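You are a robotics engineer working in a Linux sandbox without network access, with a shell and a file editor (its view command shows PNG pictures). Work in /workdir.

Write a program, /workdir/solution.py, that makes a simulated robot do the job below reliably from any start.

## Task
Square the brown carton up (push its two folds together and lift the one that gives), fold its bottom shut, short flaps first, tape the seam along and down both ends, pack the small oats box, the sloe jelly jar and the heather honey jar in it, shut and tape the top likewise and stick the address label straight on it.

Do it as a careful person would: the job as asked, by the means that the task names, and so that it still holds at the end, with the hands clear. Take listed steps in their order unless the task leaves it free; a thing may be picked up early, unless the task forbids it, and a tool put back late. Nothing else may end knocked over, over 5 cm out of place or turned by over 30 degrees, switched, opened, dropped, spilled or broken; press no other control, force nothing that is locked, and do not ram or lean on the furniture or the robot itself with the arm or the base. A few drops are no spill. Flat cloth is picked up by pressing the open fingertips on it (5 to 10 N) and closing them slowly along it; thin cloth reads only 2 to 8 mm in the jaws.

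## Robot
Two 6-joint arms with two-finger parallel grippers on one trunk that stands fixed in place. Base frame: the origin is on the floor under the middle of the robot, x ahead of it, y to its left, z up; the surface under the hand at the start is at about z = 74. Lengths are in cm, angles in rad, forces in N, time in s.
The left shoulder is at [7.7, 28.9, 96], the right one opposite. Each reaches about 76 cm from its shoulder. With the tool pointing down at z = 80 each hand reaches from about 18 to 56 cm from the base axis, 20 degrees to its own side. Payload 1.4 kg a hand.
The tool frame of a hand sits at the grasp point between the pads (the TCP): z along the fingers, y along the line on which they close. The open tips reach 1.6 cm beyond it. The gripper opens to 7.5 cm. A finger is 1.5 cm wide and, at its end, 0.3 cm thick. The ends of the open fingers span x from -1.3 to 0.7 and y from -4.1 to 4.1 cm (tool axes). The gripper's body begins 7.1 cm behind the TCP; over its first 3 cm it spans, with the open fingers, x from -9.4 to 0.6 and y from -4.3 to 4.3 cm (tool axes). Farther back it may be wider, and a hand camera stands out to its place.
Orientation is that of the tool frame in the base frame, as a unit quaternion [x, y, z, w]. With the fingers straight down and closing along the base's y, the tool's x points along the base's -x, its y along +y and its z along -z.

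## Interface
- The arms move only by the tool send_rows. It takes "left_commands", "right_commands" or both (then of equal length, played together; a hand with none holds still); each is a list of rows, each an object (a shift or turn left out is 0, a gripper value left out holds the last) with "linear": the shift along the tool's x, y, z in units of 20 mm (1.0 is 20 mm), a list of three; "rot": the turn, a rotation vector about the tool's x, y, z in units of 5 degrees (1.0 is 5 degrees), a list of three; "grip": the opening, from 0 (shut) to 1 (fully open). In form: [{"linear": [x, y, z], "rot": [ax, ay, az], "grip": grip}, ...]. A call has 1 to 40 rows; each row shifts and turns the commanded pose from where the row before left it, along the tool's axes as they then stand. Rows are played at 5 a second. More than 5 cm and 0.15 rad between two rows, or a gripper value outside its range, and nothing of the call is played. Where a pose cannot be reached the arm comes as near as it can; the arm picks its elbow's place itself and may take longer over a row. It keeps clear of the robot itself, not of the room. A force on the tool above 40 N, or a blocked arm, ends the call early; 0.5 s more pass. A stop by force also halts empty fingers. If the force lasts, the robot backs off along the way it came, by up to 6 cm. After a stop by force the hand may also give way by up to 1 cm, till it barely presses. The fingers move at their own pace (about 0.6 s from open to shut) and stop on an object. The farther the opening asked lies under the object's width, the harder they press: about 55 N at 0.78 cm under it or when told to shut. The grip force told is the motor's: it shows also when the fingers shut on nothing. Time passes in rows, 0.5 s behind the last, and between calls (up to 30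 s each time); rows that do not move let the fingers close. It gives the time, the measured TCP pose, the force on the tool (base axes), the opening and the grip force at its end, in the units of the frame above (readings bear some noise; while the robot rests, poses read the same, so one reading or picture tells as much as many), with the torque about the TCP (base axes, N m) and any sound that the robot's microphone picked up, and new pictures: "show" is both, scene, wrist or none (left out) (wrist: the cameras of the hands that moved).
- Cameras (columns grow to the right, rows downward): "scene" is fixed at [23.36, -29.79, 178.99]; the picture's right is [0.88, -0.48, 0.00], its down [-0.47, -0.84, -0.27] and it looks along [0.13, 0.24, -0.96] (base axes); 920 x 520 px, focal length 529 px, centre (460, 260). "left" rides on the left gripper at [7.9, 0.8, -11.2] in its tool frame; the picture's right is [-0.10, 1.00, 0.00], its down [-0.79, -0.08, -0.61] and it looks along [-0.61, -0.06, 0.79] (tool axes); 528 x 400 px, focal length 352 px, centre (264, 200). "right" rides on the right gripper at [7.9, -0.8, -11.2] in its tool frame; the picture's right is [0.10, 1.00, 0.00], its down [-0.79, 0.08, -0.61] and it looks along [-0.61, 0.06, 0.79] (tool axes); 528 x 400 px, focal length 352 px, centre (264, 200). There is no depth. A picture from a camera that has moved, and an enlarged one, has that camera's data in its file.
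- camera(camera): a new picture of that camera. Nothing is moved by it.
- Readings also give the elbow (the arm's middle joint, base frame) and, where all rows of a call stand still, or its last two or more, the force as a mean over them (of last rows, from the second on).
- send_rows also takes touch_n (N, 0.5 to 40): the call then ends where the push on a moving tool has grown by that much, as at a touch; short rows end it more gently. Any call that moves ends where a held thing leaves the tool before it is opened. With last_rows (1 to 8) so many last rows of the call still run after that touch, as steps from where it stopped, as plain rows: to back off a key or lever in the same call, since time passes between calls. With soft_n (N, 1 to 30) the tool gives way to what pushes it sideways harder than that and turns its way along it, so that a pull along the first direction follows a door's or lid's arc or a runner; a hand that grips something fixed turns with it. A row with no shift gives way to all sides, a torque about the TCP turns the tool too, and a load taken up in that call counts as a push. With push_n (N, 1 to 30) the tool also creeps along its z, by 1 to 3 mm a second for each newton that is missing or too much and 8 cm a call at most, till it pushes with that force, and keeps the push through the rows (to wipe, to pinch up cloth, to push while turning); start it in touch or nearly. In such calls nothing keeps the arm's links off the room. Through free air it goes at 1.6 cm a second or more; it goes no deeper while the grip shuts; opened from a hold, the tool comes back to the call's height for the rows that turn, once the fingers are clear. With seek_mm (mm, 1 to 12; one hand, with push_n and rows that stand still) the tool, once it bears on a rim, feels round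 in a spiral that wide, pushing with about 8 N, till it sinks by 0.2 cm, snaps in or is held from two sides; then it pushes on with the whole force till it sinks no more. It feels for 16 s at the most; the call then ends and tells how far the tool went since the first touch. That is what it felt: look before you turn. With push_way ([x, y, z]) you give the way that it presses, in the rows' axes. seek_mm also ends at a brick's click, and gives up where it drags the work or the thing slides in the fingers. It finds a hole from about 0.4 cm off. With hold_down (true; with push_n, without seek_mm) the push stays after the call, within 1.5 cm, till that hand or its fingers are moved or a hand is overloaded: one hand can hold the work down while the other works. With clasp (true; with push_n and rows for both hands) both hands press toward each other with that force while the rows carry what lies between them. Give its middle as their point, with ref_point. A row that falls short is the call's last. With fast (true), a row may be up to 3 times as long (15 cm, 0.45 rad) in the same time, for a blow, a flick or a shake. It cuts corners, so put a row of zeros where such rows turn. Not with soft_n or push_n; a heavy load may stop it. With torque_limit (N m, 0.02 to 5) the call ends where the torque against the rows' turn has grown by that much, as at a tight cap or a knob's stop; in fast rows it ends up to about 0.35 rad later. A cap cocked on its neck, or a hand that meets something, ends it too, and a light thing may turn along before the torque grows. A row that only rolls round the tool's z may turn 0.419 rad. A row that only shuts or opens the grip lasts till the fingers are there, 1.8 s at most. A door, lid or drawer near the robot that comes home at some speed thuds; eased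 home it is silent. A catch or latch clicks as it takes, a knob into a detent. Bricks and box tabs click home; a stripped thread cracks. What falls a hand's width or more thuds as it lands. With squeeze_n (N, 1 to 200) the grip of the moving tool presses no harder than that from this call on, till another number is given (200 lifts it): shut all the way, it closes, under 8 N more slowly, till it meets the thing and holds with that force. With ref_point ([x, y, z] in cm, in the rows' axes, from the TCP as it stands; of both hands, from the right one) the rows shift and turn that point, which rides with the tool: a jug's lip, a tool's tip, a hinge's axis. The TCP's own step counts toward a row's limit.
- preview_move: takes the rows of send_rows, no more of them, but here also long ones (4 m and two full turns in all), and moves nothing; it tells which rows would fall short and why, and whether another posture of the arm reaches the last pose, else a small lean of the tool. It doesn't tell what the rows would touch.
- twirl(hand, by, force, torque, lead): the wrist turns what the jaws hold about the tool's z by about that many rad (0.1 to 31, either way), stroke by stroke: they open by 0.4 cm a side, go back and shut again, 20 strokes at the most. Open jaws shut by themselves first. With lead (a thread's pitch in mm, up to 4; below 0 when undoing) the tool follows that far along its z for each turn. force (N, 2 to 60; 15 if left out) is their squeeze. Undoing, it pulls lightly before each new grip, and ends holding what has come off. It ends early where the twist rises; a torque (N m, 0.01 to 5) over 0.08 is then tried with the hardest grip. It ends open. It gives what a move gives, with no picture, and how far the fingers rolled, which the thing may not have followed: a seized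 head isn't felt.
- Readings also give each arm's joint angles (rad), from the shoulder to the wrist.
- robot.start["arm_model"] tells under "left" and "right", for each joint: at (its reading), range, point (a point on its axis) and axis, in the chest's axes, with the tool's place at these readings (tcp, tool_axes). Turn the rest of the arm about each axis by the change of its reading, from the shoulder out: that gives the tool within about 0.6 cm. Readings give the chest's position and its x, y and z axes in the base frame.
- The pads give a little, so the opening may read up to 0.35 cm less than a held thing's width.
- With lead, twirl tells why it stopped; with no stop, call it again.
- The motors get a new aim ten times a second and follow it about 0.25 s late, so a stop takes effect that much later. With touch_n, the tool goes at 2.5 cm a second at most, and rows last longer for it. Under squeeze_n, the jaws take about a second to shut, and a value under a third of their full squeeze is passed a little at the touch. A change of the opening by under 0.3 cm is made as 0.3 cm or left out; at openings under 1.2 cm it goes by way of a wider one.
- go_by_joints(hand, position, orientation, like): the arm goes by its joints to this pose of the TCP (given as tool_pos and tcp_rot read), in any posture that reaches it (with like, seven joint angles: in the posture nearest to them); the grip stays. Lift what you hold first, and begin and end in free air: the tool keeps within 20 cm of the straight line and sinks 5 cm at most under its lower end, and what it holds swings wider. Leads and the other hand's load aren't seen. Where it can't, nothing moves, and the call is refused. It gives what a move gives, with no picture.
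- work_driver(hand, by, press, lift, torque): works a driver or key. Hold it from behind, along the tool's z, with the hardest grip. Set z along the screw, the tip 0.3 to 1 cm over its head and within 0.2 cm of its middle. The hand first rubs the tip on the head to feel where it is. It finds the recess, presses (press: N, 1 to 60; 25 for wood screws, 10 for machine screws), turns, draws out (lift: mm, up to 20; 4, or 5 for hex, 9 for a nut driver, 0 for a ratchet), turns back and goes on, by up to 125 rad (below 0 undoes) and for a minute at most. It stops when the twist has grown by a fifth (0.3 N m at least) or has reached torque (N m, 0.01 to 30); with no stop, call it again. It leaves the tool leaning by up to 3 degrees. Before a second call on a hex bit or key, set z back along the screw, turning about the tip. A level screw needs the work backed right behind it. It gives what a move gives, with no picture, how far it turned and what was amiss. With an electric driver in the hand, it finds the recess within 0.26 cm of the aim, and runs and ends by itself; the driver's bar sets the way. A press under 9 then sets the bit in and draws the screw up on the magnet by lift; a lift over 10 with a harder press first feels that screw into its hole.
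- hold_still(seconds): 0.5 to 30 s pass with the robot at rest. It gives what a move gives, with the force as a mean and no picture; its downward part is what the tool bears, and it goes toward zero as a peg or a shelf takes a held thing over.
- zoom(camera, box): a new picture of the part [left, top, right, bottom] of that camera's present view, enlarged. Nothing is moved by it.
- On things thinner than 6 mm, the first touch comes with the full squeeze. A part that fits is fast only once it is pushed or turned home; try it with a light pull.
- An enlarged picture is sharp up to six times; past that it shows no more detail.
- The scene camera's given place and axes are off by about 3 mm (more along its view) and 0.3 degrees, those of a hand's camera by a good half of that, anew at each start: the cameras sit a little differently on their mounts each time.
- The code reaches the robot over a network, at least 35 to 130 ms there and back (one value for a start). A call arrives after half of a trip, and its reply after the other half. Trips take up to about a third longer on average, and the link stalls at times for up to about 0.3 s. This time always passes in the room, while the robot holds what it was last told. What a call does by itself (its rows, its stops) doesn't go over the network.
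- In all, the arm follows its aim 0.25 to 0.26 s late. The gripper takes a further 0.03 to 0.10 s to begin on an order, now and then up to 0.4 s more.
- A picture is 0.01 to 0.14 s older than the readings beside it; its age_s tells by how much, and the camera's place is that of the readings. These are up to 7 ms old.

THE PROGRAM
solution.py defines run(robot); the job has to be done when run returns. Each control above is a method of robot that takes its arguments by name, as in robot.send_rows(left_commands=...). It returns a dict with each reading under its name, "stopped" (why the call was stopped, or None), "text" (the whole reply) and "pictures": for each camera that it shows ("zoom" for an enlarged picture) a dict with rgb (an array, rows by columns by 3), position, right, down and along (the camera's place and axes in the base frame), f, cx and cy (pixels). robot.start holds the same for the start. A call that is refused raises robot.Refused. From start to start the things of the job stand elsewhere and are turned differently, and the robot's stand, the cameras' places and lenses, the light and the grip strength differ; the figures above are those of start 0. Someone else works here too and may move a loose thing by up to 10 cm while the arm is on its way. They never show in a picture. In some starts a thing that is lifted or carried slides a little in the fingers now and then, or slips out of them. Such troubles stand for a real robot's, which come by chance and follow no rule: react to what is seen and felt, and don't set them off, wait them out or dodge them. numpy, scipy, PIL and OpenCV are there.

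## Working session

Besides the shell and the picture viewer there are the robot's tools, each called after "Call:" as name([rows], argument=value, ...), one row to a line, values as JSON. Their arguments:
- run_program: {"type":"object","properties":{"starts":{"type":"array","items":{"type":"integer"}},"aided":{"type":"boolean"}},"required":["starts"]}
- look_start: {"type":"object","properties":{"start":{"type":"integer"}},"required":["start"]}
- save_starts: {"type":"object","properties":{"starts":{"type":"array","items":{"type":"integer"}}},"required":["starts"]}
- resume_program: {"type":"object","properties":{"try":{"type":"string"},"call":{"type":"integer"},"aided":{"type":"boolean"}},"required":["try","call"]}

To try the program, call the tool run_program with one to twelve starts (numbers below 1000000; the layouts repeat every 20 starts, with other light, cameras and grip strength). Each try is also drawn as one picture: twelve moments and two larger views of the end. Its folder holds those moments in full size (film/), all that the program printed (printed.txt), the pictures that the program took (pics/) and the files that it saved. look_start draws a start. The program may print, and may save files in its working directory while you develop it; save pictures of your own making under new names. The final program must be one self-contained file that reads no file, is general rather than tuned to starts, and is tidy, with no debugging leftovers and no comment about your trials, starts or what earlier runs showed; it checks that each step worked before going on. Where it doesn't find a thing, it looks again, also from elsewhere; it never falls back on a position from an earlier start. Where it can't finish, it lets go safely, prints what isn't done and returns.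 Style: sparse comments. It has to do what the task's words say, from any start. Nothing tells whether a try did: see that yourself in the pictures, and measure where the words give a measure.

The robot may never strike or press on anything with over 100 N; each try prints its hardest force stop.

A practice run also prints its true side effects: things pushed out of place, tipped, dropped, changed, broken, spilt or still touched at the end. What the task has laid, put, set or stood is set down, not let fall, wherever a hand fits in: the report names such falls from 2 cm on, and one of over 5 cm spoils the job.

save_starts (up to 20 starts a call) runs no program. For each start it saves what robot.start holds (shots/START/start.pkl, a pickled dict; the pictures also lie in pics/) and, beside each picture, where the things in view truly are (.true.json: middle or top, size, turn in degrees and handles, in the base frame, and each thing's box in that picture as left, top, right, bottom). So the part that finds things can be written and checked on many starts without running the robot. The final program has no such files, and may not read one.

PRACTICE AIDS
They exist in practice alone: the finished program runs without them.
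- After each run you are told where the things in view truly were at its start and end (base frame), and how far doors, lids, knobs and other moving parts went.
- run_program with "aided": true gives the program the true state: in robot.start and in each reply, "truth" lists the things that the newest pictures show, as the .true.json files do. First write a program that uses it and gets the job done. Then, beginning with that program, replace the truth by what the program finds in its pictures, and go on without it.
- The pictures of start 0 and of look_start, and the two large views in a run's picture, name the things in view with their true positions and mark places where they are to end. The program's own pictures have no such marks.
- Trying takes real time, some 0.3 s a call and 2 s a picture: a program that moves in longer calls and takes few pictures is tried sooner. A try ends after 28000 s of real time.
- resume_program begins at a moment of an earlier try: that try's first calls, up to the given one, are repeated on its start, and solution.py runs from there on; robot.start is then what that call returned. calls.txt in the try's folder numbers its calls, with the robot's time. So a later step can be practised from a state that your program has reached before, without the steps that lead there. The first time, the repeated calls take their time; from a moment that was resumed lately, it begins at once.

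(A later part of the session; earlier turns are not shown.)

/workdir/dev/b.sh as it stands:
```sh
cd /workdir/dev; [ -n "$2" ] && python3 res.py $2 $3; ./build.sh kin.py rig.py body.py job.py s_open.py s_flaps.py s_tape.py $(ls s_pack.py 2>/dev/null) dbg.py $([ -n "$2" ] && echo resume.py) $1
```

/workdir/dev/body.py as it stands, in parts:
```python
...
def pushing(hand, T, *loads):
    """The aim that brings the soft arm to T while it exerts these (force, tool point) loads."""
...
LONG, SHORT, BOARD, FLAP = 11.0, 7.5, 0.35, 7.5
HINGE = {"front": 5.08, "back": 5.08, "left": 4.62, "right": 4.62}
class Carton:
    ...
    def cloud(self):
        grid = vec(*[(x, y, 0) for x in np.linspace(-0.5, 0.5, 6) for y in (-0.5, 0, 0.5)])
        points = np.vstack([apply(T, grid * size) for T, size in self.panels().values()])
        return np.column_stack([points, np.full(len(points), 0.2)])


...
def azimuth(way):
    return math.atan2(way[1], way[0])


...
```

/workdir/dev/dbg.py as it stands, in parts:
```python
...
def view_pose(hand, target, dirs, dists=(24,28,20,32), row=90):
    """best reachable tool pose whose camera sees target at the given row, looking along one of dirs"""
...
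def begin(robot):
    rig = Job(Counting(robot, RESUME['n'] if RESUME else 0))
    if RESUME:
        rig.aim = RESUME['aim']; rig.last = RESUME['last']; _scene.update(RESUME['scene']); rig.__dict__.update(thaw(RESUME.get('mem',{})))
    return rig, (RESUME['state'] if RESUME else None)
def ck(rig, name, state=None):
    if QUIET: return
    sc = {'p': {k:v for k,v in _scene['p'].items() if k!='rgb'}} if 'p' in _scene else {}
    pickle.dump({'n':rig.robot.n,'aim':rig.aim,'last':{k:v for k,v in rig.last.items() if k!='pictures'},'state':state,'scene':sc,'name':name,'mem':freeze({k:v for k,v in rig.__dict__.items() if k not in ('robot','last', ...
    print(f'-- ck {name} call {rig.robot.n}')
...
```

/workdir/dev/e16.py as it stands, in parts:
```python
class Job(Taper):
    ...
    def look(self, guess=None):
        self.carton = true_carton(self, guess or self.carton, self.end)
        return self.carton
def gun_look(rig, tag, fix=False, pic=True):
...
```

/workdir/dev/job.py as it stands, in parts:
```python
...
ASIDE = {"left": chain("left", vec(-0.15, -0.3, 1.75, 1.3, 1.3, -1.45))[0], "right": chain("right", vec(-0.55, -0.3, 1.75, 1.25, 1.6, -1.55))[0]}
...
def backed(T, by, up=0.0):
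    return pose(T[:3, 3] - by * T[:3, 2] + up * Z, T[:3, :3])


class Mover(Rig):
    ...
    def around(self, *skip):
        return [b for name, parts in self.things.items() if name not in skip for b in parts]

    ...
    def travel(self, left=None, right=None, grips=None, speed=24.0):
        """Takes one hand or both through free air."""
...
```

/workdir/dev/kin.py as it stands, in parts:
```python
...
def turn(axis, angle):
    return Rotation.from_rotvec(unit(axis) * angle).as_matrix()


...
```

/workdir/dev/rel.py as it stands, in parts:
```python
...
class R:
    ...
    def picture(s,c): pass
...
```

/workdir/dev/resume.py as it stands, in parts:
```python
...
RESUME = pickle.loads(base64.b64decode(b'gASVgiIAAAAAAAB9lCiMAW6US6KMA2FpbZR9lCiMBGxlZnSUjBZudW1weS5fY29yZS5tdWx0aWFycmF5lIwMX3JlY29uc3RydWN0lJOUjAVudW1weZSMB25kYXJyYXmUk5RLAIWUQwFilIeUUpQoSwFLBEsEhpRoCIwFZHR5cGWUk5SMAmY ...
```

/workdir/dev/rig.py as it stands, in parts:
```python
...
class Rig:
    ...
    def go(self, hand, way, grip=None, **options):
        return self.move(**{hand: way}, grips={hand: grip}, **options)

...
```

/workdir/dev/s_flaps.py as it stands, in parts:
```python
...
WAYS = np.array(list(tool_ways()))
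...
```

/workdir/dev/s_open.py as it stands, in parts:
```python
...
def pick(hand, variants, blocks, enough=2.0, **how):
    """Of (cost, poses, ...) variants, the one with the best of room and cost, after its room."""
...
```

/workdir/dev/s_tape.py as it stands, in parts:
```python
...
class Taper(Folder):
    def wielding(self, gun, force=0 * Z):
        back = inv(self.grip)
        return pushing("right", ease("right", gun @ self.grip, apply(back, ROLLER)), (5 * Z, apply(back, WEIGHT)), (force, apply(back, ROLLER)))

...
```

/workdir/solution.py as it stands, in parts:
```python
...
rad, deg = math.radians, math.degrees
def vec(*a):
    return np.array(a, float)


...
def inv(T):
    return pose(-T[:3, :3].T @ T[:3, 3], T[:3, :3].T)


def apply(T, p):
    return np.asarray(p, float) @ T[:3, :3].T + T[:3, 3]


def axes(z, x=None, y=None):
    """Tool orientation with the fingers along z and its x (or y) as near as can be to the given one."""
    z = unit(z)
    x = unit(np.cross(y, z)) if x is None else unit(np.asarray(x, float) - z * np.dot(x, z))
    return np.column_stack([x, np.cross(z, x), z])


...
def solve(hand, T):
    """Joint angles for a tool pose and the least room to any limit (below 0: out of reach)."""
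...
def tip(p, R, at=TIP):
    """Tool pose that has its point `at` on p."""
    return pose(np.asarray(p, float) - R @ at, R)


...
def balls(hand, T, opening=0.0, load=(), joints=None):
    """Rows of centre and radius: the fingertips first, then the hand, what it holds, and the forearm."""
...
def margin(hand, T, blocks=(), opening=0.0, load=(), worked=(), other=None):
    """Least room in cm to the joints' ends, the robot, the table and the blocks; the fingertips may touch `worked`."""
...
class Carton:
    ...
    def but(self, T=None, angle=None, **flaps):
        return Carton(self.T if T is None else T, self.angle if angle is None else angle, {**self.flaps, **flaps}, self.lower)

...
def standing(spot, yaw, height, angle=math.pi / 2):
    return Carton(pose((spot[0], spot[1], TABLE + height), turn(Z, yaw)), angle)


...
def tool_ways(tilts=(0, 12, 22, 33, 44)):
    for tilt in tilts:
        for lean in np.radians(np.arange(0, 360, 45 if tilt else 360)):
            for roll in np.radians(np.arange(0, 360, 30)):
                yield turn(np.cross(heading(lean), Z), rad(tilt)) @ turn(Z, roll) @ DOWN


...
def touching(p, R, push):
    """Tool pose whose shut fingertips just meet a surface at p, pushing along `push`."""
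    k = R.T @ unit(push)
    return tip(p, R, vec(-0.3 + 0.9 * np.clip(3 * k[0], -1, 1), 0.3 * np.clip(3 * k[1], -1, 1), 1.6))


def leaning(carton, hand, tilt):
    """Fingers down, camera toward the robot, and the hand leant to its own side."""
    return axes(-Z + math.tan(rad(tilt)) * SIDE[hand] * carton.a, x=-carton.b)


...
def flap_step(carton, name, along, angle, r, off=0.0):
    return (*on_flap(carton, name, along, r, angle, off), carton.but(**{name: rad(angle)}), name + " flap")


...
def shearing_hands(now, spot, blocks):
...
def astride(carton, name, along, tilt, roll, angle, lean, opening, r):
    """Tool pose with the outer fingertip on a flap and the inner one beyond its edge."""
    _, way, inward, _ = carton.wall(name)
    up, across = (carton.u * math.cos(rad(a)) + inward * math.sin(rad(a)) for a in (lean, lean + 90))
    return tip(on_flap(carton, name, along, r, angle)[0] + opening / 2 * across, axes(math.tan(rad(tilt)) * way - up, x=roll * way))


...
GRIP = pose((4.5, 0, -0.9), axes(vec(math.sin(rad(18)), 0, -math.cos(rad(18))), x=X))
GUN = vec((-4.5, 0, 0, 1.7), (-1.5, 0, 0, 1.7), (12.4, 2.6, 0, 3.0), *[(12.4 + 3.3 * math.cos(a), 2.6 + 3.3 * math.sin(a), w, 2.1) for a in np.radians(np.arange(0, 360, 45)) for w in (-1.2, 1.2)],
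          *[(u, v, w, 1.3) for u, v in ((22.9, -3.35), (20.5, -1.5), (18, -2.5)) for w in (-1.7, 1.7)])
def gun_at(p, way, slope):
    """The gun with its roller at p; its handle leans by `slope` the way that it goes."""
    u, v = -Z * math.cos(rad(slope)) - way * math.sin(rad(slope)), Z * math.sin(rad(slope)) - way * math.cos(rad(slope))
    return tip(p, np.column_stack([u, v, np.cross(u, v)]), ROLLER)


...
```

```bash
cd /workdir/dev; cat > s4.py <<'EOF'
import sys,io,contextlib; sys.path.insert(0,'/workdir')
from solution import *
class F(Folder):
    def __init__(s): s.things={}
def q(f,*a,**k):
    with contextlib.redirect_stdout(io.StringIO()): return f(*a,**k)
for h in (12.6,5.45):
  for yaw in (-75,-60,-50,-42):
    for x,y in ((38,-13),(42,-10),(36,-20)):
        c = standing((x,y),rad(yaw),h); out=f'h{h} {yaw} {(x,y)}'
        M=c.T[:3,:3].T
        if h>10:
            r,_=shearing_hands(standing((40,-16),rad(-80),12.6,rad(45)),c,[]); out+=' shear '+str(np.round(r,1))
        arc=[(42, 6.4, -5.7), (80, 5.5, -5.2), (128, 4.9, -5), (165, 4.9, -5)]
        steps=[flap_step(c,'right',al,a,r) for a,r,al in arc]
        R=q(F().finger_way,'right',steps,leaning(c,'right',0)); out+=f' Rs {np.round(M@R[:,2],1)}{np.round(M@R[:,0],1)}'
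        R=axes(c.T[:3,:3] @ vec(0.14, 0.14, -0.98), x=-c.b)
        out+=' Ls %.1f'%min(margin('left',touching(p,R,push)) for p,push,_,_ in [flap_step(c,'left',al,a,r) for a,r,al in arc])
        c2=c.but(left=1.57,right=1.57)
        r,(cost,_,back)=q(back_hand,c2,[]); out+=f' back {r:.1f}/{cost:.1f}'
        r,(cost,fr)=q(front_hand,c2,[],np.vstack([balls("right", T, 3) for T in back[1:]])); out+=f' front {r:.1f}/{cost:.1f}'
        out+=' hold '+str([round(margin('left',astride(c,"front",-7,t,-1,90,0,5.0,5.0),(),5.0,other=balls('right',back[-1],4.5)),1) for t in (20,30,40)])
        print(out)
EOF
time python3 s4.py
```

```text
h12.6 -75 (38, -13) shear [0.4 2.  2.4] Rs [ 0.  0. -1.][-0. -1.  0.] Ls 6.8 back 2.0/0.6 front 2.0/1.1 hold [-1.6, 0.2, 2.1]
h12.6 -75 (42, -10) shear [0.4 2.  2.4] Rs [ 0.  0. -1.][-0. -1.  0.] Ls 6.9 back 2.0/0.6 front 2.0/1.1 hold [-1.6, 0.2, 2.1]
h12.6 -75 (36, -20) shear [0.2 2.  3.1] Rs [ 0.  0. -1.][-0. -1.  0.] Ls -2.2 back 2.0/0.3 front 2.0/1.3 hold [-3.2, -1.7, 0.2]
h12.6 -60 (38, -13) shear [0.4 2.  2.4] Rs [ 0.  0. -1.][-0. -1.  0.] Ls 5.1 back 2.0/0.6 front 2.0/1.1 hold [-1.6, 0.2, 2.1]
h12.6 -60 (42, -10) shear [0.4 2.  2.4] Rs [ 0.  0. -1.][-0. -1.  0.] Ls 5.7 back 2.0/0.9 front 0.7/1.3 hold [-3.5, -2.9, -1.3]
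h12.6 -60 (36, -20) shear [0.2 2.  3.1] Rs [ 0.  0. -1.][-0. -1.  0.] Ls -5.5 back 2.0/0.5 front 0.7/1.3 hold [-3.5, -2.9, -1.3]
h12.6 -50 (38, -13) shear [0.4 2.  2.4] Rs [ 0.  0. -1.][-0. -1.  0.] Ls 3.0 back 2.0/0.7 front -1.2/1.3 hold [-4.5, -3.3, -2.6]
h12.6 -50 (42, -10) shear [0.4 0.7 2.9] Rs [ 0.  0. -1.][-0. -1.  0.] Ls 4.0 back 2.0/0.9 front 0.7/1.3 hold [-3.5, -2.9, -1.3]
h12.6 -50 (36, -20) shear [0.2 2.  3.1] Rs [ 0.  0. -1.][-0. -1.  0.] Ls -7.0 back 2.0/0.7 front -1.2/1.3 hold [-4.5, -3.3, -2.6]
h12.6 -42 (38, -13) shear [0.3 0.9 2. ] Rs [ 0.  0. -1.][-0. -1.  0.] Ls 0.6 back 2.0/0.7 front -1.2/1.3 hold [-4.5, -3.3, -2.6]
h12.6 -42 (42, -10) shear [ 0.4 -5.5  2. ] Rs [ 0.  0. -1.][-0. -1.  0.] Ls 2.0 back 2.0/0.9 front 0.7/1.3 hold [-3.5, -2.9, -1.3]
h12.6 -42 (36, -20) shear [0.1 1.6 4. ] Rs [ 0.  0. -1.][-0. -1.  0.] Ls -10.2 back 2.0/0.7 front -3.5/1.5 hold [-4.8, -5.2, -3.5]
h5.45 -75 (38, -13) Rs [ 0.  0. -1.][-0. -1.  0.] Ls 5.3 back 2.0/0.1 front 2.0/1.1 hold [-1.6, 0.2, 2.1]
h5.45 -75 (42, -10) Rs [ 0.  0. -1.][-0. -1.  0.] Ls 8.0 back 2.0/0.1 front 2.0/1.1 hold [-1.6, 0.2, 2.1]
h5.45 -75 (36, -20) Rs [ 0.  0. -1.][-0. -1.  0.] Ls 4.4 back 2.0/0.1 front 2.0/1.1 hold [-1.6, 0.2, 2.1]
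h5.45 -60 (38, -13) Rs [ 0.  0. -1.][-0. -1.  0.] Ls 4.7 back 2.0/0.1 front 2.0/1.1 hold [-1.6, 0.2, 2.1]
h5.45 -60 (42, -10) Rs [ 0.  0. -1.][-0. -1.  0.] Ls 7.2 back 2.0/0.6 front 2.0/1.1 hold [-1.6, 0.2, 2.1]
h5.45 -60 (36, -20) Rs [ 0.  0. -1.][-0. -1.  0.] Ls 4.1 back 2.0/0.1 front 2.0/1.1 hold [0.0, 1.0, 2.7]
h5.45 -50 (38, -13) Rs [ 0.  0. -1.][-0. -1.  0.] Ls 4.8 back 2.0/0.3 front 2.0/1.3 hold [-3.2, -1.7, 0.2]
h5.45 -50 (42, -10) Rs [ 0.  0. -1.][-0. -1.  0.] Ls 7.2 back 2.0/0.6 front 2.0/1.1 hold [0.0, 1.0, 2.7]
h5.45 -50 (36, -20) Rs [ 0.  0. -1.][-0. -1.  0.] Ls 2.1 back 2.0/0.1 front 2.0/1.1 hold [0.0, 1.0, 2.7]
h5.45 -42 (38, -13) Rs [ 0.  0. -1.][-0. -1.  0.] Ls 4.7 back 2.0/0.5 front 0.7/1.3 hold [-3.5, -2.9, -1.3]
h5.45 -42 (42, -10) Rs [ 0.  0. -1.][-0. -1.  0.] Ls 7.5 back 2.0/0.7 front -1.2/1.3 hold [-4.5, -3.3, -2.6]
h5.45 -42 (36, -20) Rs [ 0.  0. -1.][-0. -1.  0.] Ls -1.1 back 2.0/0.3 front 0.6/1.4 hold [-2.1, -1.9, -0.6]
real	0m9.651s
user	0m8.264s
sys	0m0.495s
```

```bash
cd /workdir/dev; cat > s3.py <<'EOF'
import sys; sys.path.insert(0,'/workdir')
from solution import *
load = np.column_stack([apply(inv(GRIP), GUN[:, :3]), GUN[:, 3]])
top = 5.43
def rpose(c,a,u,psi): return gun_at(c.o+a*c.a+u*c.u,-c.a,psi)@GRIP
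def rm(T): return margin('right',T,(),2.2,load)
W = [R for R in tool_ways((0,15,28,40))]
def test(x,y,yaw,h):
    c = standing((x,y),rad(yaw),h); M=c.T[:3,:3].T; out=''
    for psi in (50,62,75):
        Ts = [rpose(c,a,u,psi) for a,u in ((-8,top+1.25),(-12.6,top),(-12.6,top-5.5))]
        r = min(rm(T) for T in Ts)
        if r < 0.3: out+=f' {psi}:R{r:.1f}'; continue
        other = np.vstack([balls('right',T,2.2,load) for T in Ts]); best=(-9,)
        for a,b in ((2,0),(7,0),(2,3.5),(7,3.5),(-3,5)):
            p = c.o+a*c.a+b*c.b+top*Z
            for R in W:
                T = tip(p,R)
                if solve('left',T)[1] < 0.1: continue
                m = min(margin('left',T,(),0,other=other),2.5) - 0.02*deg(math.acos(min(1,-R[2,2])))-0.15*b
                if m > best[0]: best = (m,a,b,np.round(M@R[:,2],1),np.round(M@R[:,0],1))
        out+=f' {psi}:{best[0]:.1f}{best[1:3]}' + (f'{best[3]}{best[4]}' if best[0]>0.5 else '')
    return out
for h in (12.6,):
  for yaw in (-66,-58,-50):
    for x,y in ((35,-13),(38,-13),(38,-8),(41,-10)):
        print(yaw,(x,y),test(x,y,yaw,h))
EOF
time python3 s3.py
```

```text
-66 (35, -13)  50:-3.4(-3, 5) 62:-0.9(2, 0) 75:1.8(2, 0)[ 0.4  0.2 -0.9][-0.3 -0.9 -0.3]
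-66 (38, -13)  50:-4.5(-3, 5) 62:-1.3(2, 0) 75:1.7(7, 0)[ 0.6  0.2 -0.8][-0.2  1.   0.2]
-66 (38, -8)  50:-3.6(2, 0) 62:-0.2(2, 0) 75:2.2(2, 0)[ 0.2 -0.1 -1. ][-0.1  1.  -0.1]
-66 (41, -10)  50:-4.8(2, 0) 62:-1.2(2, 0) 75:1.8(2, 0)[ 0.4  0.2 -0.9][-0.3 -0.9 -0.3]
-58 (35, -13)  50:-1.4(2, 3.5) 62:0.3(2, 3.5) 75:1.9(2, 0)[ 0.4 -0.2 -0.9][-0.4  0.8 -0.4]
-58 (38, -13)  50:-2.3(-3, 5) 62:-0.6(-3, 5) 75:1.4(2, 0)[ 0.4 -0.2 -0.9][ 0.1  1.  -0.2]
-58 (38, -8)  50:-2.3(-3, 5) 62:-0.6(-3, 5) 75:2.2(2, 0)[ 0.3  0.1 -1. ][0.  1.  0.1]
-58 (41, -10)  50:-3.7(-3, 5) 62:-1.4(-3, 5) 75:1.7(2, 0)[ 0.3  0.5 -0.8][ 0.1 -0.8 -0.6]
-50 (35, -13)  50:1.3(2, 3.5)[ 0.4 -0.3 -0.9][ 0.3 -0.9  0.4] 62:1.7(7, 0)[ 0.5 -0.4 -0.8][ 0.2 -0.8  0.6] 75:2.2(2, 0)[ 0.2 -0.2 -1. ][ 0.3 -0.9  0.2]
-50 (38, -13)  50:0.2(7, 3.5) 62:1.2(2, 3.5)[ 0.4 -0.3 -0.9][ 0.3 -0.9  0.4] 75:1.9(2, 0)[ 0.4 -0.3 -0.9][-0.2 -0.9  0.2]
-50 (38, -8)  50:-0.7(2, 3.5) 62:1.2(2, 3.5)[ 0.4 -0.3 -0.9][ 0.3 -0.9  0.4] 75:2.2(2, 0)[ 0.2 -0.2 -1. ][ 0.2  1.  -0.1]
-50 (41, -10)  50:-1.3(-3, 5) 62:0.7(2, 3.5)[ 0.5 -0.4 -0.8][ 0.2 -0.8  0.6] 75:1.7(2, 0)[ 0.4 -0.3 -0.9][ 0.2  0.9 -0.2]
real	0m9.353s
user	0m9.178s
sys	0m0.078s
```

```bash
cd /workdir/dev; sed -i 's/for psi in (50,62,75)/for psi in (68,78,88)/; s/for h in (12.6,)/for h in (12.6,5.45)/; s/for yaw in (-66,-58,-50)/for yaw in (-78,-68)/; s/((35,-13),(38,-13),(38,-8),(41,-10))/((36,-19),(38,-13),(40,-8),(44,-12))/' s3.py; time python3 s3.py
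```

```text
-78 (36, -19)  68:-2.4(2, 0) 78:-0.2(2, 0) 88:1.7(7, 0)[ 0.5  0.4 -0.8][ 0.4 -0.9 -0.2]
-78 (38, -13)  68:-1.9(2, 0) 78:1.0(2, 0)[ 0.4  0.3 -0.9][ 0.3 -0.9 -0.1] 88:1.9(2, 0)[ 0.5 -0.1 -0.9][-0.3  0.9 -0.2]
-78 (40, -8)  68:R-0.0 78:1.8(2, 0)[ 0.4  0.3 -0.9][-0.1 -0.9 -0.3] 88:2.2(2, 0)[ 0.3 -0.1 -1. ][-0.3  0.9 -0.1]
-78 (44, -12)  68:-2.9(2, 0) 78:0.8(2, 0)[ 0.5  0.4 -0.8][-0.5 -0.6 -0.6] 88:1.9(2, 0)[ 0.4  0.3 -0.9][-0.3  0.9  0.1]
-68 (36, -19)  68:-1.1(2, 0) 78:0.8(2, 0)[ 0.6  0.3 -0.8][-0.6 -0.5 -0.6] 88:1.7(2, 0)[ 0.4  0.2 -0.9][-0.2  1.   0.1]
-68 (38, -13)  68:0.3(2, 3.5) 78:1.9(2, 0)[ 0.4  0.2 -0.9][-0.3 -0.9 -0.3] 88:1.9(7, 0)[ 0.4  0.2 -0.9][-0.2  1.   0.1]
-68 (40, -8)  68:0.9(2, 0)[ 0.4  0.2 -0.9][-0.3 -0.9 -0.3] 78:2.2(2, 0)[ 0.2 -0.1 -1. ][-0.1  1.  -0.1] 88:2.2(2, 0)[ 0.2 -0.1 -1. ][-0.1  1.  -0.1]
-68 (44, -12)  68:-0.7(2, 0) 78:1.3(2, 0)[ 0.4  0.2 -0.9][-0.2  1.   0.1] 88:1.7(2, 0)[ 0.4  0.2 -0.9][-0.2  1.   0.1]
-78 (36, -19)  68:0.3(2, 0) 78:R-0.5 88:R-4.7
-78 (38, -13)  68:1.2(2, 0)[ 0.4  0.3 -0.9][-0.1 -0.9 -0.3] 78:R0.1 88:R-4.4
-78 (40, -8)  68:1.3(2, 0)[ 0.4  0.3 -0.9][-0.1 -0.9 -0.3] 78:2.2(2, 0)[ 0.3 -0.1 -1. ][-0.3  0.9 -0.1] 88:R-1.9
-78 (44, -12)  68:0.3(2, 0) 78:1.8(2, 0)[ 0.4  0.3 -0.9][-0.1 -0.9 -0.3] 88:R-0.3
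-68 (36, -19)  68:R0.1 78:R-2.0 88:R-5.0
-68 (38, -13)  68:R0.2 78:R-2.0 88:R-5.1
-68 (40, -8)  68:2.2(2, 0)[ 0.2 -0.1 -1. ][-0.1  1.  -0.1] 78:R-0.2 88:R-5.1
-68 (44, -12)  68:1.5(7, 0)[ 0.6  0.3 -0.8][-0.2 -0.9 -0.5] 78:R0.1 88:R-4.8
real	0m6.412s
user	0m6.520s
sys	0m0.047s
```

```bash
cd /workdir/runs; for r in 055 056; do echo == $r; sed -n '/^def run(robot)/,$p' ${r}_start7/solution.py | tail -22; done; cat 055_start7/printed.txt | cut -c1-260 | tail -22
```

```text
== 055
def run(robot):
    rig, st = begin(robot); at = RESUME['name']
    c = gun_look(rig,'start',True,False)
    top = HINGE['front']+BOARD
    W = lambda a,u,psi,fa=0,fu=0: rig.wielding(gun_at(c.o+a*c.a+u*c.u,-c.a,psi), fa*c.a+fu*c.u)
    rig.go('right', W(14.5,0,-8), speed=6); gun_look(rig,'near',True,False)
    print(np.linalg.inv(c.T[:3,:3].T@stiffness('right',rig.at('right'),apply(inv(rig.grip),ROLLER))@c.T[:3,:3]))
    rig.pull=vec(0,0); rig.roll([(12.6,0,-8,0,5)]); gun_look(rig,'press',pic=False)
    rig.pull=vec(2,0); rig.roll([(12.6,u,-8,0,5) for u in (1.5,3,4.5,6)]); gun_look(rig,'up')
    rig.roll([(12.3,top+1.3,-8,30,2),(11,top+1.3,-4,80,4),(9,top+1.25,0,90,6),(7,top+1.25,6,90,6),(5,top+1.25,12,90,6)]); gun_look(rig,'top'); rig.picture('left')
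    ck(rig,'ontop')
== 056
def run(robot):
    rig, st = begin(robot); at = RESUME['name']
    c = rig.carton; top = HINGE['front']+BOARD
    rig.go('left', [pushing('left', rig.held, -5*Z), backed(rig.held,0,3)], speed=8); gun_look(rig,'L off',pic=False)
    rig.travel(left=ASIDE['left'])
    rig.pull=vec(1,-0.5)
    def run_(steps):
        rig.go('right',[rig.wielding(gun_at(c.o+a*c.a+u*c.u,-c.a,psi), fa*c.a+fu*c.u) for a,u,psi,fa,fu in steps], speed=4)
    run_([(0,top+1.25,25,-1,-6),(-8,top+1.25,50,-1,-6)]); gun_look(rig,'top')
    run_([(-11,top+1.25,55,-1,-4),(-12.6,top+0.6,55,0,-2),(-12.8,top-1,55,0,-1)]); gun_look(rig,'corner'); ck(rig,'corner')
    run_([(-11.6,top-3,55,0,-1),(-10.5,top-5.5,55,0,-1)]); gun_look(rig,'down'); ck(rig,'down')
    run_([(-10.5,top-5.5,40,0,-1)]); gun_look(rig,'tilt40',pic=False)
    run_([(-10.5,top-5.5,20,0,-1)]); gun_look(rig,'tilt20')
    run_([(-16,top-5.5,20,0,0),(-18,top+3,20,0,0)]); gun_look(rig,'off')
    rig.travel(left=view_pose('left', c.o-11*c.a, [c.a-0.3*Z+0.4*c.b,c.a-0.6*Z], (30,34), row=80), right=rig.wielding(gun_at(c.o+22*c.a+8*Z,-c.a,0))); gun_look(rig,'away'); rig.picture('left'); ck(rig,'taped')
   o[ 37.8 -13.1  86.6] yaw-80  th89.3 fB=91 kB=91 lB=100 rB=102
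   start roller [16.4  1.7  1.3] read-true [-0.4 -1.4 -0.3] psi -7 axis [-0.07 -0.99 -0.13] F [ 3.  1. -1.] []
   o[ 37.8 -13.1  86.6] yaw-80  th89.3 fB=91 kB=91 lB=100 rB=102
   near roller [14.2 -0.1  0.2] read-true [0.1 0.1 0. ] psi -9 axis [ 0.05 -1.   -0.02] F [-2. -3. -7.] []
[[1.29 0.49 0.01]
 [0.49 0.89 0.53]
 [0.01 0.53 0.54]]
(12.6,0.0) miss [-0.5 -0.   0.4] pull [0. 0.]; 
   o[ 37.8 -13.1  86.6] yaw-80  th89.3 fB=91 kB=91 lB=100 rB=102
   press roller [12.8  0.3  0.4] read-true [-0.6 -0.3  0.1] psi -8 axis [-0.03 -1.   -0.01] F [ 6. -1. -5.] []
(12.6,1.5) miss [-0.6 -0.6  0.4] pull [2. 0.]; (12.6,1.5) miss [-0.7 -0.7  0.4] pull [ 1.4 -0.1]; (12.6,1.5) miss [-0.7 -0.6  0.3] pull [ 0.7 -0. ]; (12.6,1.5) miss [-0.7 -0.6  0.3] pull [-0.2  0.2]; (12.6,3.0) miss [0.2 0.  0.4] pull [-0.9  0.3]; (12.6,4.5) m
   o[ 37.8 -13.1  86.6] yaw-80  th89.3 fB=91 kB=91 lB=99 rB=102
   up roller [11.8 -0.   6.6] read-true [-0.4  0.   0.1] psi -9 axis [ 0.03 -1.   -0.02] F [ 3. -2. -4.] []
(12.3,6.7) miss [-0.4  0.   0.5] pull [-2.   1.4]; (11.0,6.7) miss [ 2.2 -0.4  0.5] pull [-2.  2.]; (11.0,6.7) miss [1.5 0.1 0.7] pull [-0.8  1.2]; (11.0,6.7) miss [1.4 0.1 0.6] pull [-0.   1.6]; (11.0,6.7) miss [ 1.2 -0.1  0.4] pull [0.7 1.7]; (9.0,6.7) miss 
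   o[ 37.8 -13.1  86.6] yaw-80  th89.4 fB=91 kB=91 lB=100 rB=102
   top roller [ 5.  -0.2  7. ] read-true [ 0.7  0.1 -0.2] psi 11 axis [-0.02 -1.   -0.  ] F [ 1. -1.  1.] []
-- ck ontop call 155
```

```bash
cd /workdir/dev; sed -n '1,/^def run/p' e16.py | head -n -1 > e17.py; cat >> e17.py <<'EOF'
def run(robot):
    rig, st = begin(robot); at = RESUME['name']
    c = rig.carton; top = HINGE['front']+BOARD; PSI=82
    rig.go('left', [pushing('left', rig.held, -5*Z), backed(rig.held,0,3)], speed=8)
    rig.travel(left=ASIDE['left'])
    def run_(steps):
        rig.go('right',[rig.wielding(gun_at(c.o+a*c.a+u*c.u,-c.a,psi), fa*c.a+fu*c.u) for a,u,psi,fa,fu in steps], speed=4)
    run_([(0,top+1.25,35,-1,-6),(-4,top+1.25,60,-1,-6),(-8,top+1.25,PSI,-1,-6)]); gun_look(rig,'top',True,False)
    other = np.vstack([rig.cloud('right',gun_at(c.o+a*c.a+u*c.u,-c.a,PSI)@rig.grip) for a,u in ((-8,top+1.25),(-12.6,top),(-12.6,top-5.5))])
    room,(_,(H,)) = pick('left',[(1.2*math.acos(min(1,-R[2,2]))+0.3*abs(R[:,0]@c.b+1)+a/10,[tip(c.o+a*c.a+top*Z,R)]) for R in turn(Z,azimuth(c.a))@WAYS for a in (2,5)],rig.around(),other=other)
    print('hold',room,c.T[:3,:3].T@H[:3,2],c.T[:3,:3].T@H[:3,0])
    rig.travel(left=backed(H,0,3),grips={'left':0}); rig.go('left',[backed(H,0,0.5),pushing('left',H,-20*Z)],speed=8); gun_look(rig,'held'); ck(rig,'edge')
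    for a,u,fa,fu in ((-10.5,top+1.25,-1,-6),(-11.9,top+1.1,0,-5),(-12.6,top+0.3,1,-3),(-12.6,top-1,4,-2),(-12.6,top-2.5,5,-2),(-12.6,top-4,5,-2),(-12.6,top-5.5,5,-2)):
        run_([(a,u,PSI,fa,fu)]); gun_look(rig,f'down {a} {u-top:.1f}',False,False)
    gun_look(rig,'end'); ck(rig,'down')
    run_([(-12.6,top-5.5,PSI,1,0),(-16,top-5.5,PSI,0,0)]); gun_look(rig,'off',False,False)
    rig.go('left', [pushing('left', H, -5*Z), backed(H,0,3)], speed=8)
    rig.travel(left=ASIDE['left']); rig.look()
    rig.travel(right=rig.wielding(gun_at(c.o+22*c.a+12*Z,-c.a,0))); rig.travel(left=view_pose('left', c.o-11*c.a, [c.a-0.3*Z+0.4*c.b,c.a-0.6*Z], (30,34), row=80)); gun_look(rig,'away'); rig.picture('left'); ck(rig,'taped')
EOF
./b.sh e17.py 55 ontop; python3 mock.py 7 | tail
```

```text
055_start7 call 155
built
  o [ 37.8 -13.1] -80Traceback (most recent call last):
  File "/workdir/dev/mock.py", line 44, in <module>
    m = Mock(int(sys.argv[1]), start); sol.run(m); print('mock time', round(m.t), 'calls', m.n)
                                       ~~~~~~~^^^
  File "/workdir/solution.py", line 1160, in run
    run_([(0,top+1.25,35,-1,-6),(-4,top+1.25,60,-1,-6),(-8,top+1.25,PSI,-1,-6)]); gun_look(rig,'top',True,False)
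                                                                                  ~~~~~~~~^^^^^^^^^^^^^^^^^^^^^^
  File "/workdir/solution.py", line 1147, in gun_look
    g = thing(rig,'red tape gun'); T = gun_true(g, rig.at('right')@inv(rig.grip))
                                       ~~~~~~~~^^^^^^^^^^^^^^^^^^^^^^^^^^^^^^^^^^
  File "/workdir/solution.py", line 1055, in gun_true
    s=least_squares(res,np.zeros(3)+1e-3)
    return func(*args, **kwargs)
    vector_fun = VectorFunction(
        fun_wrapped,
    ...<6 lines>...
        workers=workers
    )
    self._update_fun()
    ~~~~~~~~~~~~~~~~^^
    self.f = self.fun_wrapped(xp_copy(self.x))
             ~~~~~~~~~~~~~~~~^^^^^^^^^^^^^^^^^
    return np.atleast_1d(self.fun(x))
                         ~~~~~~~~^^^
    return self.f(x, *self.args, **self.kwargs)
           ~~~~~~^^^^^^^^^^^^^^^^^^^^^^^^^^^^^^
  File "/workdir/solution.py", line 1052, in res
    h=np.array(g['handles'][0]); c=np.array(g['centre'])
               ~^^^^^^^^^^^
TypeError: 'NoneType' object is not subscriptable
```

Call:
resume_program(try="055_start7", call=155, aided=true)

```text
start 7: the program ran to its end; ended at 277 s after 35 calls; force stops 0; side effects: parcel gun is still touched; picture: runs/059_start7/film.png
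truly, at the start (base frame, cm): brown carton middle [38.3, -16.7, 74.2], turned -110.0 degrees; small oats box middle [46.3, 27.3, 75.8], turned 80.0 degrees; brown carton inside top [34.1, -15.2, 81.8], turned -110.0 degrees; sloe jelly jar middle [28.2, 15.1, 77.1], turned -118.0 degrees; heather honey jar middle [23.0, 27.1, 77.1], turned 69.0 degrees; address label middle [45.1, 9.6, 81.5], turned -124.0 degrees; brown carton left bottom flap middle [31.5, -10.5, 74.8], turned to 0.0 degrees (shut 90.0, open 0.0); brown carton front bottom flap middle [29.9, -13.7, 74.2], turned to 0.0 degrees (shut 90.0, open 0.0); brown carton left wall middle [39.5, -13.4, 74.8], turned to 2.0 degrees (shut 90.0, open 0.0); label feeder middle [47.3, 8.1, 77.7], turned -124.0 degrees; brown carton back bottom flap middle [24.8, -27.8, 75.1], turned to 0.0 degrees (shut 90.0, open 0.0); brown carton back wall middle [33.2, -30.8, 75.1], turned to 178.0 degrees (shut 90.0, open 0.0); brown carton left top flap middle [47.5, -16.3, 74.8], turned to 0.0 degrees (shut 90.0, open 0.0); brown carton front top flap middle [46.6, -19.7, 74.2], turned to 0.0 degrees (shut 90.0, open 0.0); brown carton back top flap middle [41.6, -33.8, 75.1], turned to 0.0 degrees (shut 90.0, open 0.0)
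truly, at the end (base frame, cm): brown carton middle [30.2, -15.4, 86.6], turned -80.0 degrees; small oats box middle [46.3, 27.3, 75.8], turned 80.0 degrees; brown carton inside top [37.7, -14.1, 91.1], turned -80.0 degrees; sloe jelly jar middle [28.2, 15.1, 77.1], turned -118.0 degrees; heather honey jar middle [23.0, 27.1, 77.1], turned 69.0 degrees; address label middle [45.1, 9.6, 81.5], turned -124.0 degrees; red tape gun middle [43.3, -39.2, 113.8], turned -47.0 degrees; brown carton left wall middle [35.8, -3.1, 86.6], turned to 89.3 degrees (shut 90.0, open 0.0); brown carton left bottom flap middle [36.4, -6.9, 90.7], turned to 98.7 degrees (shut 90.0, open 0.0); label feeder middle [47.3, 8.1, 77.7], turned -124.0 degrees; brown carton left top flap middle [35.8, -3.1, 78.2], turned to -1.2 degrees (shut 90.0, open 0.0); brown carton back bottom flap middle [41.6, -13.6, 91.7], turned to 90.9 degrees (shut 90.0, open 0.0); brown carton front bottom flap middle [33.9, -14.8, 91.7], turned to 90.8 degrees (shut 90.0, open 0.0); brown carton back wall middle [45.3, -12.9, 86.6], turned to 90.7 degrees (shut 90.0, open 0.0); brown carton back top flap middle [45.2, -12.9, 77.8], turned to 1.5 degrees (shut 90.0, open 0.0); brown carton right bottom flap middle [39.1, -21.5, 90.6], turned to 101.4 degrees (shut 90.0, open 0.0)
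truly, parts that move: brown carton left bottom flap turns from 90 (shut) to 0 (open) degrees: 0 at the start, 0 to 99.5 on the way, 98.7 at the end; brown carton front bottom flap turns from 90 (shut) to 0 (open) degrees: 0 at the start, 0 to 90.8 on the way, 90.8 at the end; brown carton left wall turns from 90 (shut) to 0 (open) degrees: 2 at the start, 2 to 89.3 on the way, 89.3 at the end; brown carton back bottom flap turns from 90 (shut) to 0 (open) degrees: 0 at the start, 0 to 91 on the way, 90.9 at the end; brown carton back wall turns from 90 (shut) to 0 (open) degrees: 178 at the start, 90.7 to 178 on the way, 90.7 at the end; brown carton left top flap turns from 90 (shut) to 0 (open) degrees: 0 at the start, -1.2 to 0 on the way, -1.2 at the end; brown carton front top flap turns from 90 (shut) to 0 (open) degrees: 0 at the start, 0 to 3.1 on the way, 1.3 at the end; brown carton back top flap turns from 90 (shut) to 0 (open) degrees: 0 at the start, 0 to 1.5 on the way, 1.5 at the end
  o [ 37.5 -13.2] -80   top roller [-7.4 -0.7  6.6] read-true [-0.2  1.1  0.9] psi 80 axis [-0.05 -1.   -0.02] F [ 7. -2.  2.] []
hold 0.619103218852286 [ 0.54  0.   -0.84] [0. 1. 0.]
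   ! stop at 239.1 out of reach []
   ! stop at 241.2 out of reach []
  o [ 37.5 -13.2] -80   held roller [-7.6 -0.7  6.5] read-true [0.1 0.  0.1] psi 80 axis [-0.05 -1.   -0.02] F [4. 0. 2.] []
-- ck edge call 164
   ! stop at 242.5 out of reach []
  o [ 37.5 -13.2] -80   down -10.5 1.2 roller [-7.6 -0.7  6.5] read-true [0.1 0.  0.1] psi 80 axis [-0.05 -1.   -0.02] F [ 5. -0.  2.] []
   ! stop at 243.6 out of reach []
  o [ 37.5 -13.2] -80   down -11.9 1.1 roller [-7.6 -0.7  6.5] read-true [ 0.1 -0.   0.1] psi 80 axis [-0.05 -1.   -0.02] F [ 4. -1.  2.] []
   ! stop at 244.8 out of reach []
  o [ 37.5 -13.2] -80   down -12.6 0.3 roller [-7.6 -0.7  6.5] read-true [ 0.1 -0.   0.1] psi 80 axis [-0.05 -1.   -0.02] F [4. 0. 2.] []
   ! stop at 246.0 out of reach ['the right forearm leant on something, up to 6 N']
  o [ 37.5 -13.2] -80   down -12.6 -1.0 roller [-7.8 -0.7  6.5] read-true [0.  0.  0.2] psi 81 axis [-0.05 -1.   -0.02] F [-3.  0.  2.] []
   ! stop at 247.1 out of reach []
  o [ 37.5 -13.2] -80   down -12.6 -2.5 roller [-7.8 -0.7  6.5] read-true [0.  0.1 0.2] psi 81 axis [-0.05 -1.   -0.02] F [-2.  1.  2.] []
  o [ 37.5 -13.2] -80   down -12.6 -4.0 roller [-9.6 -0.2  6.3] read-true [-0.3  0.1  0.3] psi 95 axis [-0.03 -1.    0.03] F [-5.  1. -2.] []
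  o [ 37.5 -13.2] -80   down -12.6 -5.5 roller [-9.3 -0.4  6.3] read-true [-0.2  0.2  0.2] psi 98 axis [-0.04 -1.    0.05] F [-6.  2. -1.] []
  o [ 37.5 -13.2] -80   end roller [-9.3 -0.4  6.3] read-true [-0.2  0.2  0.2] psi 98 axis [-0.04 -1.    0.05] F [-6.  2. -1.] []
-- ck down call 180
   ! stop at 253.2 out of reach ['the right forearm leant on something, up to 12 N', 'heard: rip']
  o [ 37.8 -14.2] -80   off roller [-14.5   0.2   2. ] read-true [0.2 0.  1.2] psi 86 axis [ 0.03 -1.   -0.  ] F [ 1. -0. -3.] []
   ! stop at 254.5 out of reach ['the right forearm leant on something, up to 6 N']
   o[ 37.8 -14.2  86.6] yaw-80  th89.3 fB=91 kB=91 lB=99 rB=101
   ! tight way 0.3 ('right', 'j4:0.6')
  o [ 37.8 -14.2] -80   away roller [21.4  1.2 13.5] read-true [-1.3 -0.8 -0.4] psi 4 axis [ 0.07 -1.   -0.04] F [ 1.  1. -2.] []
-- ck taped call 190
```

```bash
cd /workdir/runs/059_start7; ls pics film | head -60; sed -n 155,185p calls.txt | cut -c1-200
```

```text
film:
00_219s.png
01_233s.png
02_241s.png
03_243s.png
04_245s.png
05_246s.png
06_249s.png
07_251s.png
08_253s.png
09_258s.png
10_276s.png
11_277s.png

pics:
193_left.json
193_left.png
199_scene.json
199_scene.png
202_scene.json
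202_scene.png
203_zoom.json
203_zoom.png
205_scene.json
205_scene.png
207_scene.json
207_scene.png
209_scene.json
209_scene.png
211_scene.json
211_scene.png
213_scene.json
213_scene.png
215_scene.json
215_scene.png
217_scene.json
217_scene.png
218_scene.json
218_scene.png
219_zoom.json
219_zoom.png
221_scene.json
221_scene.png
224_scene.json
224_scene.png
228_scene.json
228_scene.png
229_zoom.json
229_zoom.png
230_left.json
230_left.png
155 218.7 s camera
156 221.4 s send_rows
157 224.2 s send_rows
158 233.0 s send_rows
159 234.6 s send_rows
160 234.8 s camera
161 239.1 s send_rows
162 241.2 s send_rows
163 241.4 s camera
164 241.6 s zoom
165 242.5 s send_rows
166 242.7 s camera
167 243.6 s send_rows
168 243.8 s camera
169 244.8 s send_rows
170 244.9 s camera
171 246.0 s send_rows
172 246.1 s camera
173 247.1 s send_rows
174 247.3 s camera
175 249.2 s send_rows
176 249.3 s camera
177 250.6 s send_rows
178 250.8 s camera
179 251.0 s camera
180 251.2 s zoom
181 253.2 s send_rows
182 253.4 s camera
183 254.5 s send_rows
184 257.7 s send_rows
185 257.8 s camera
```

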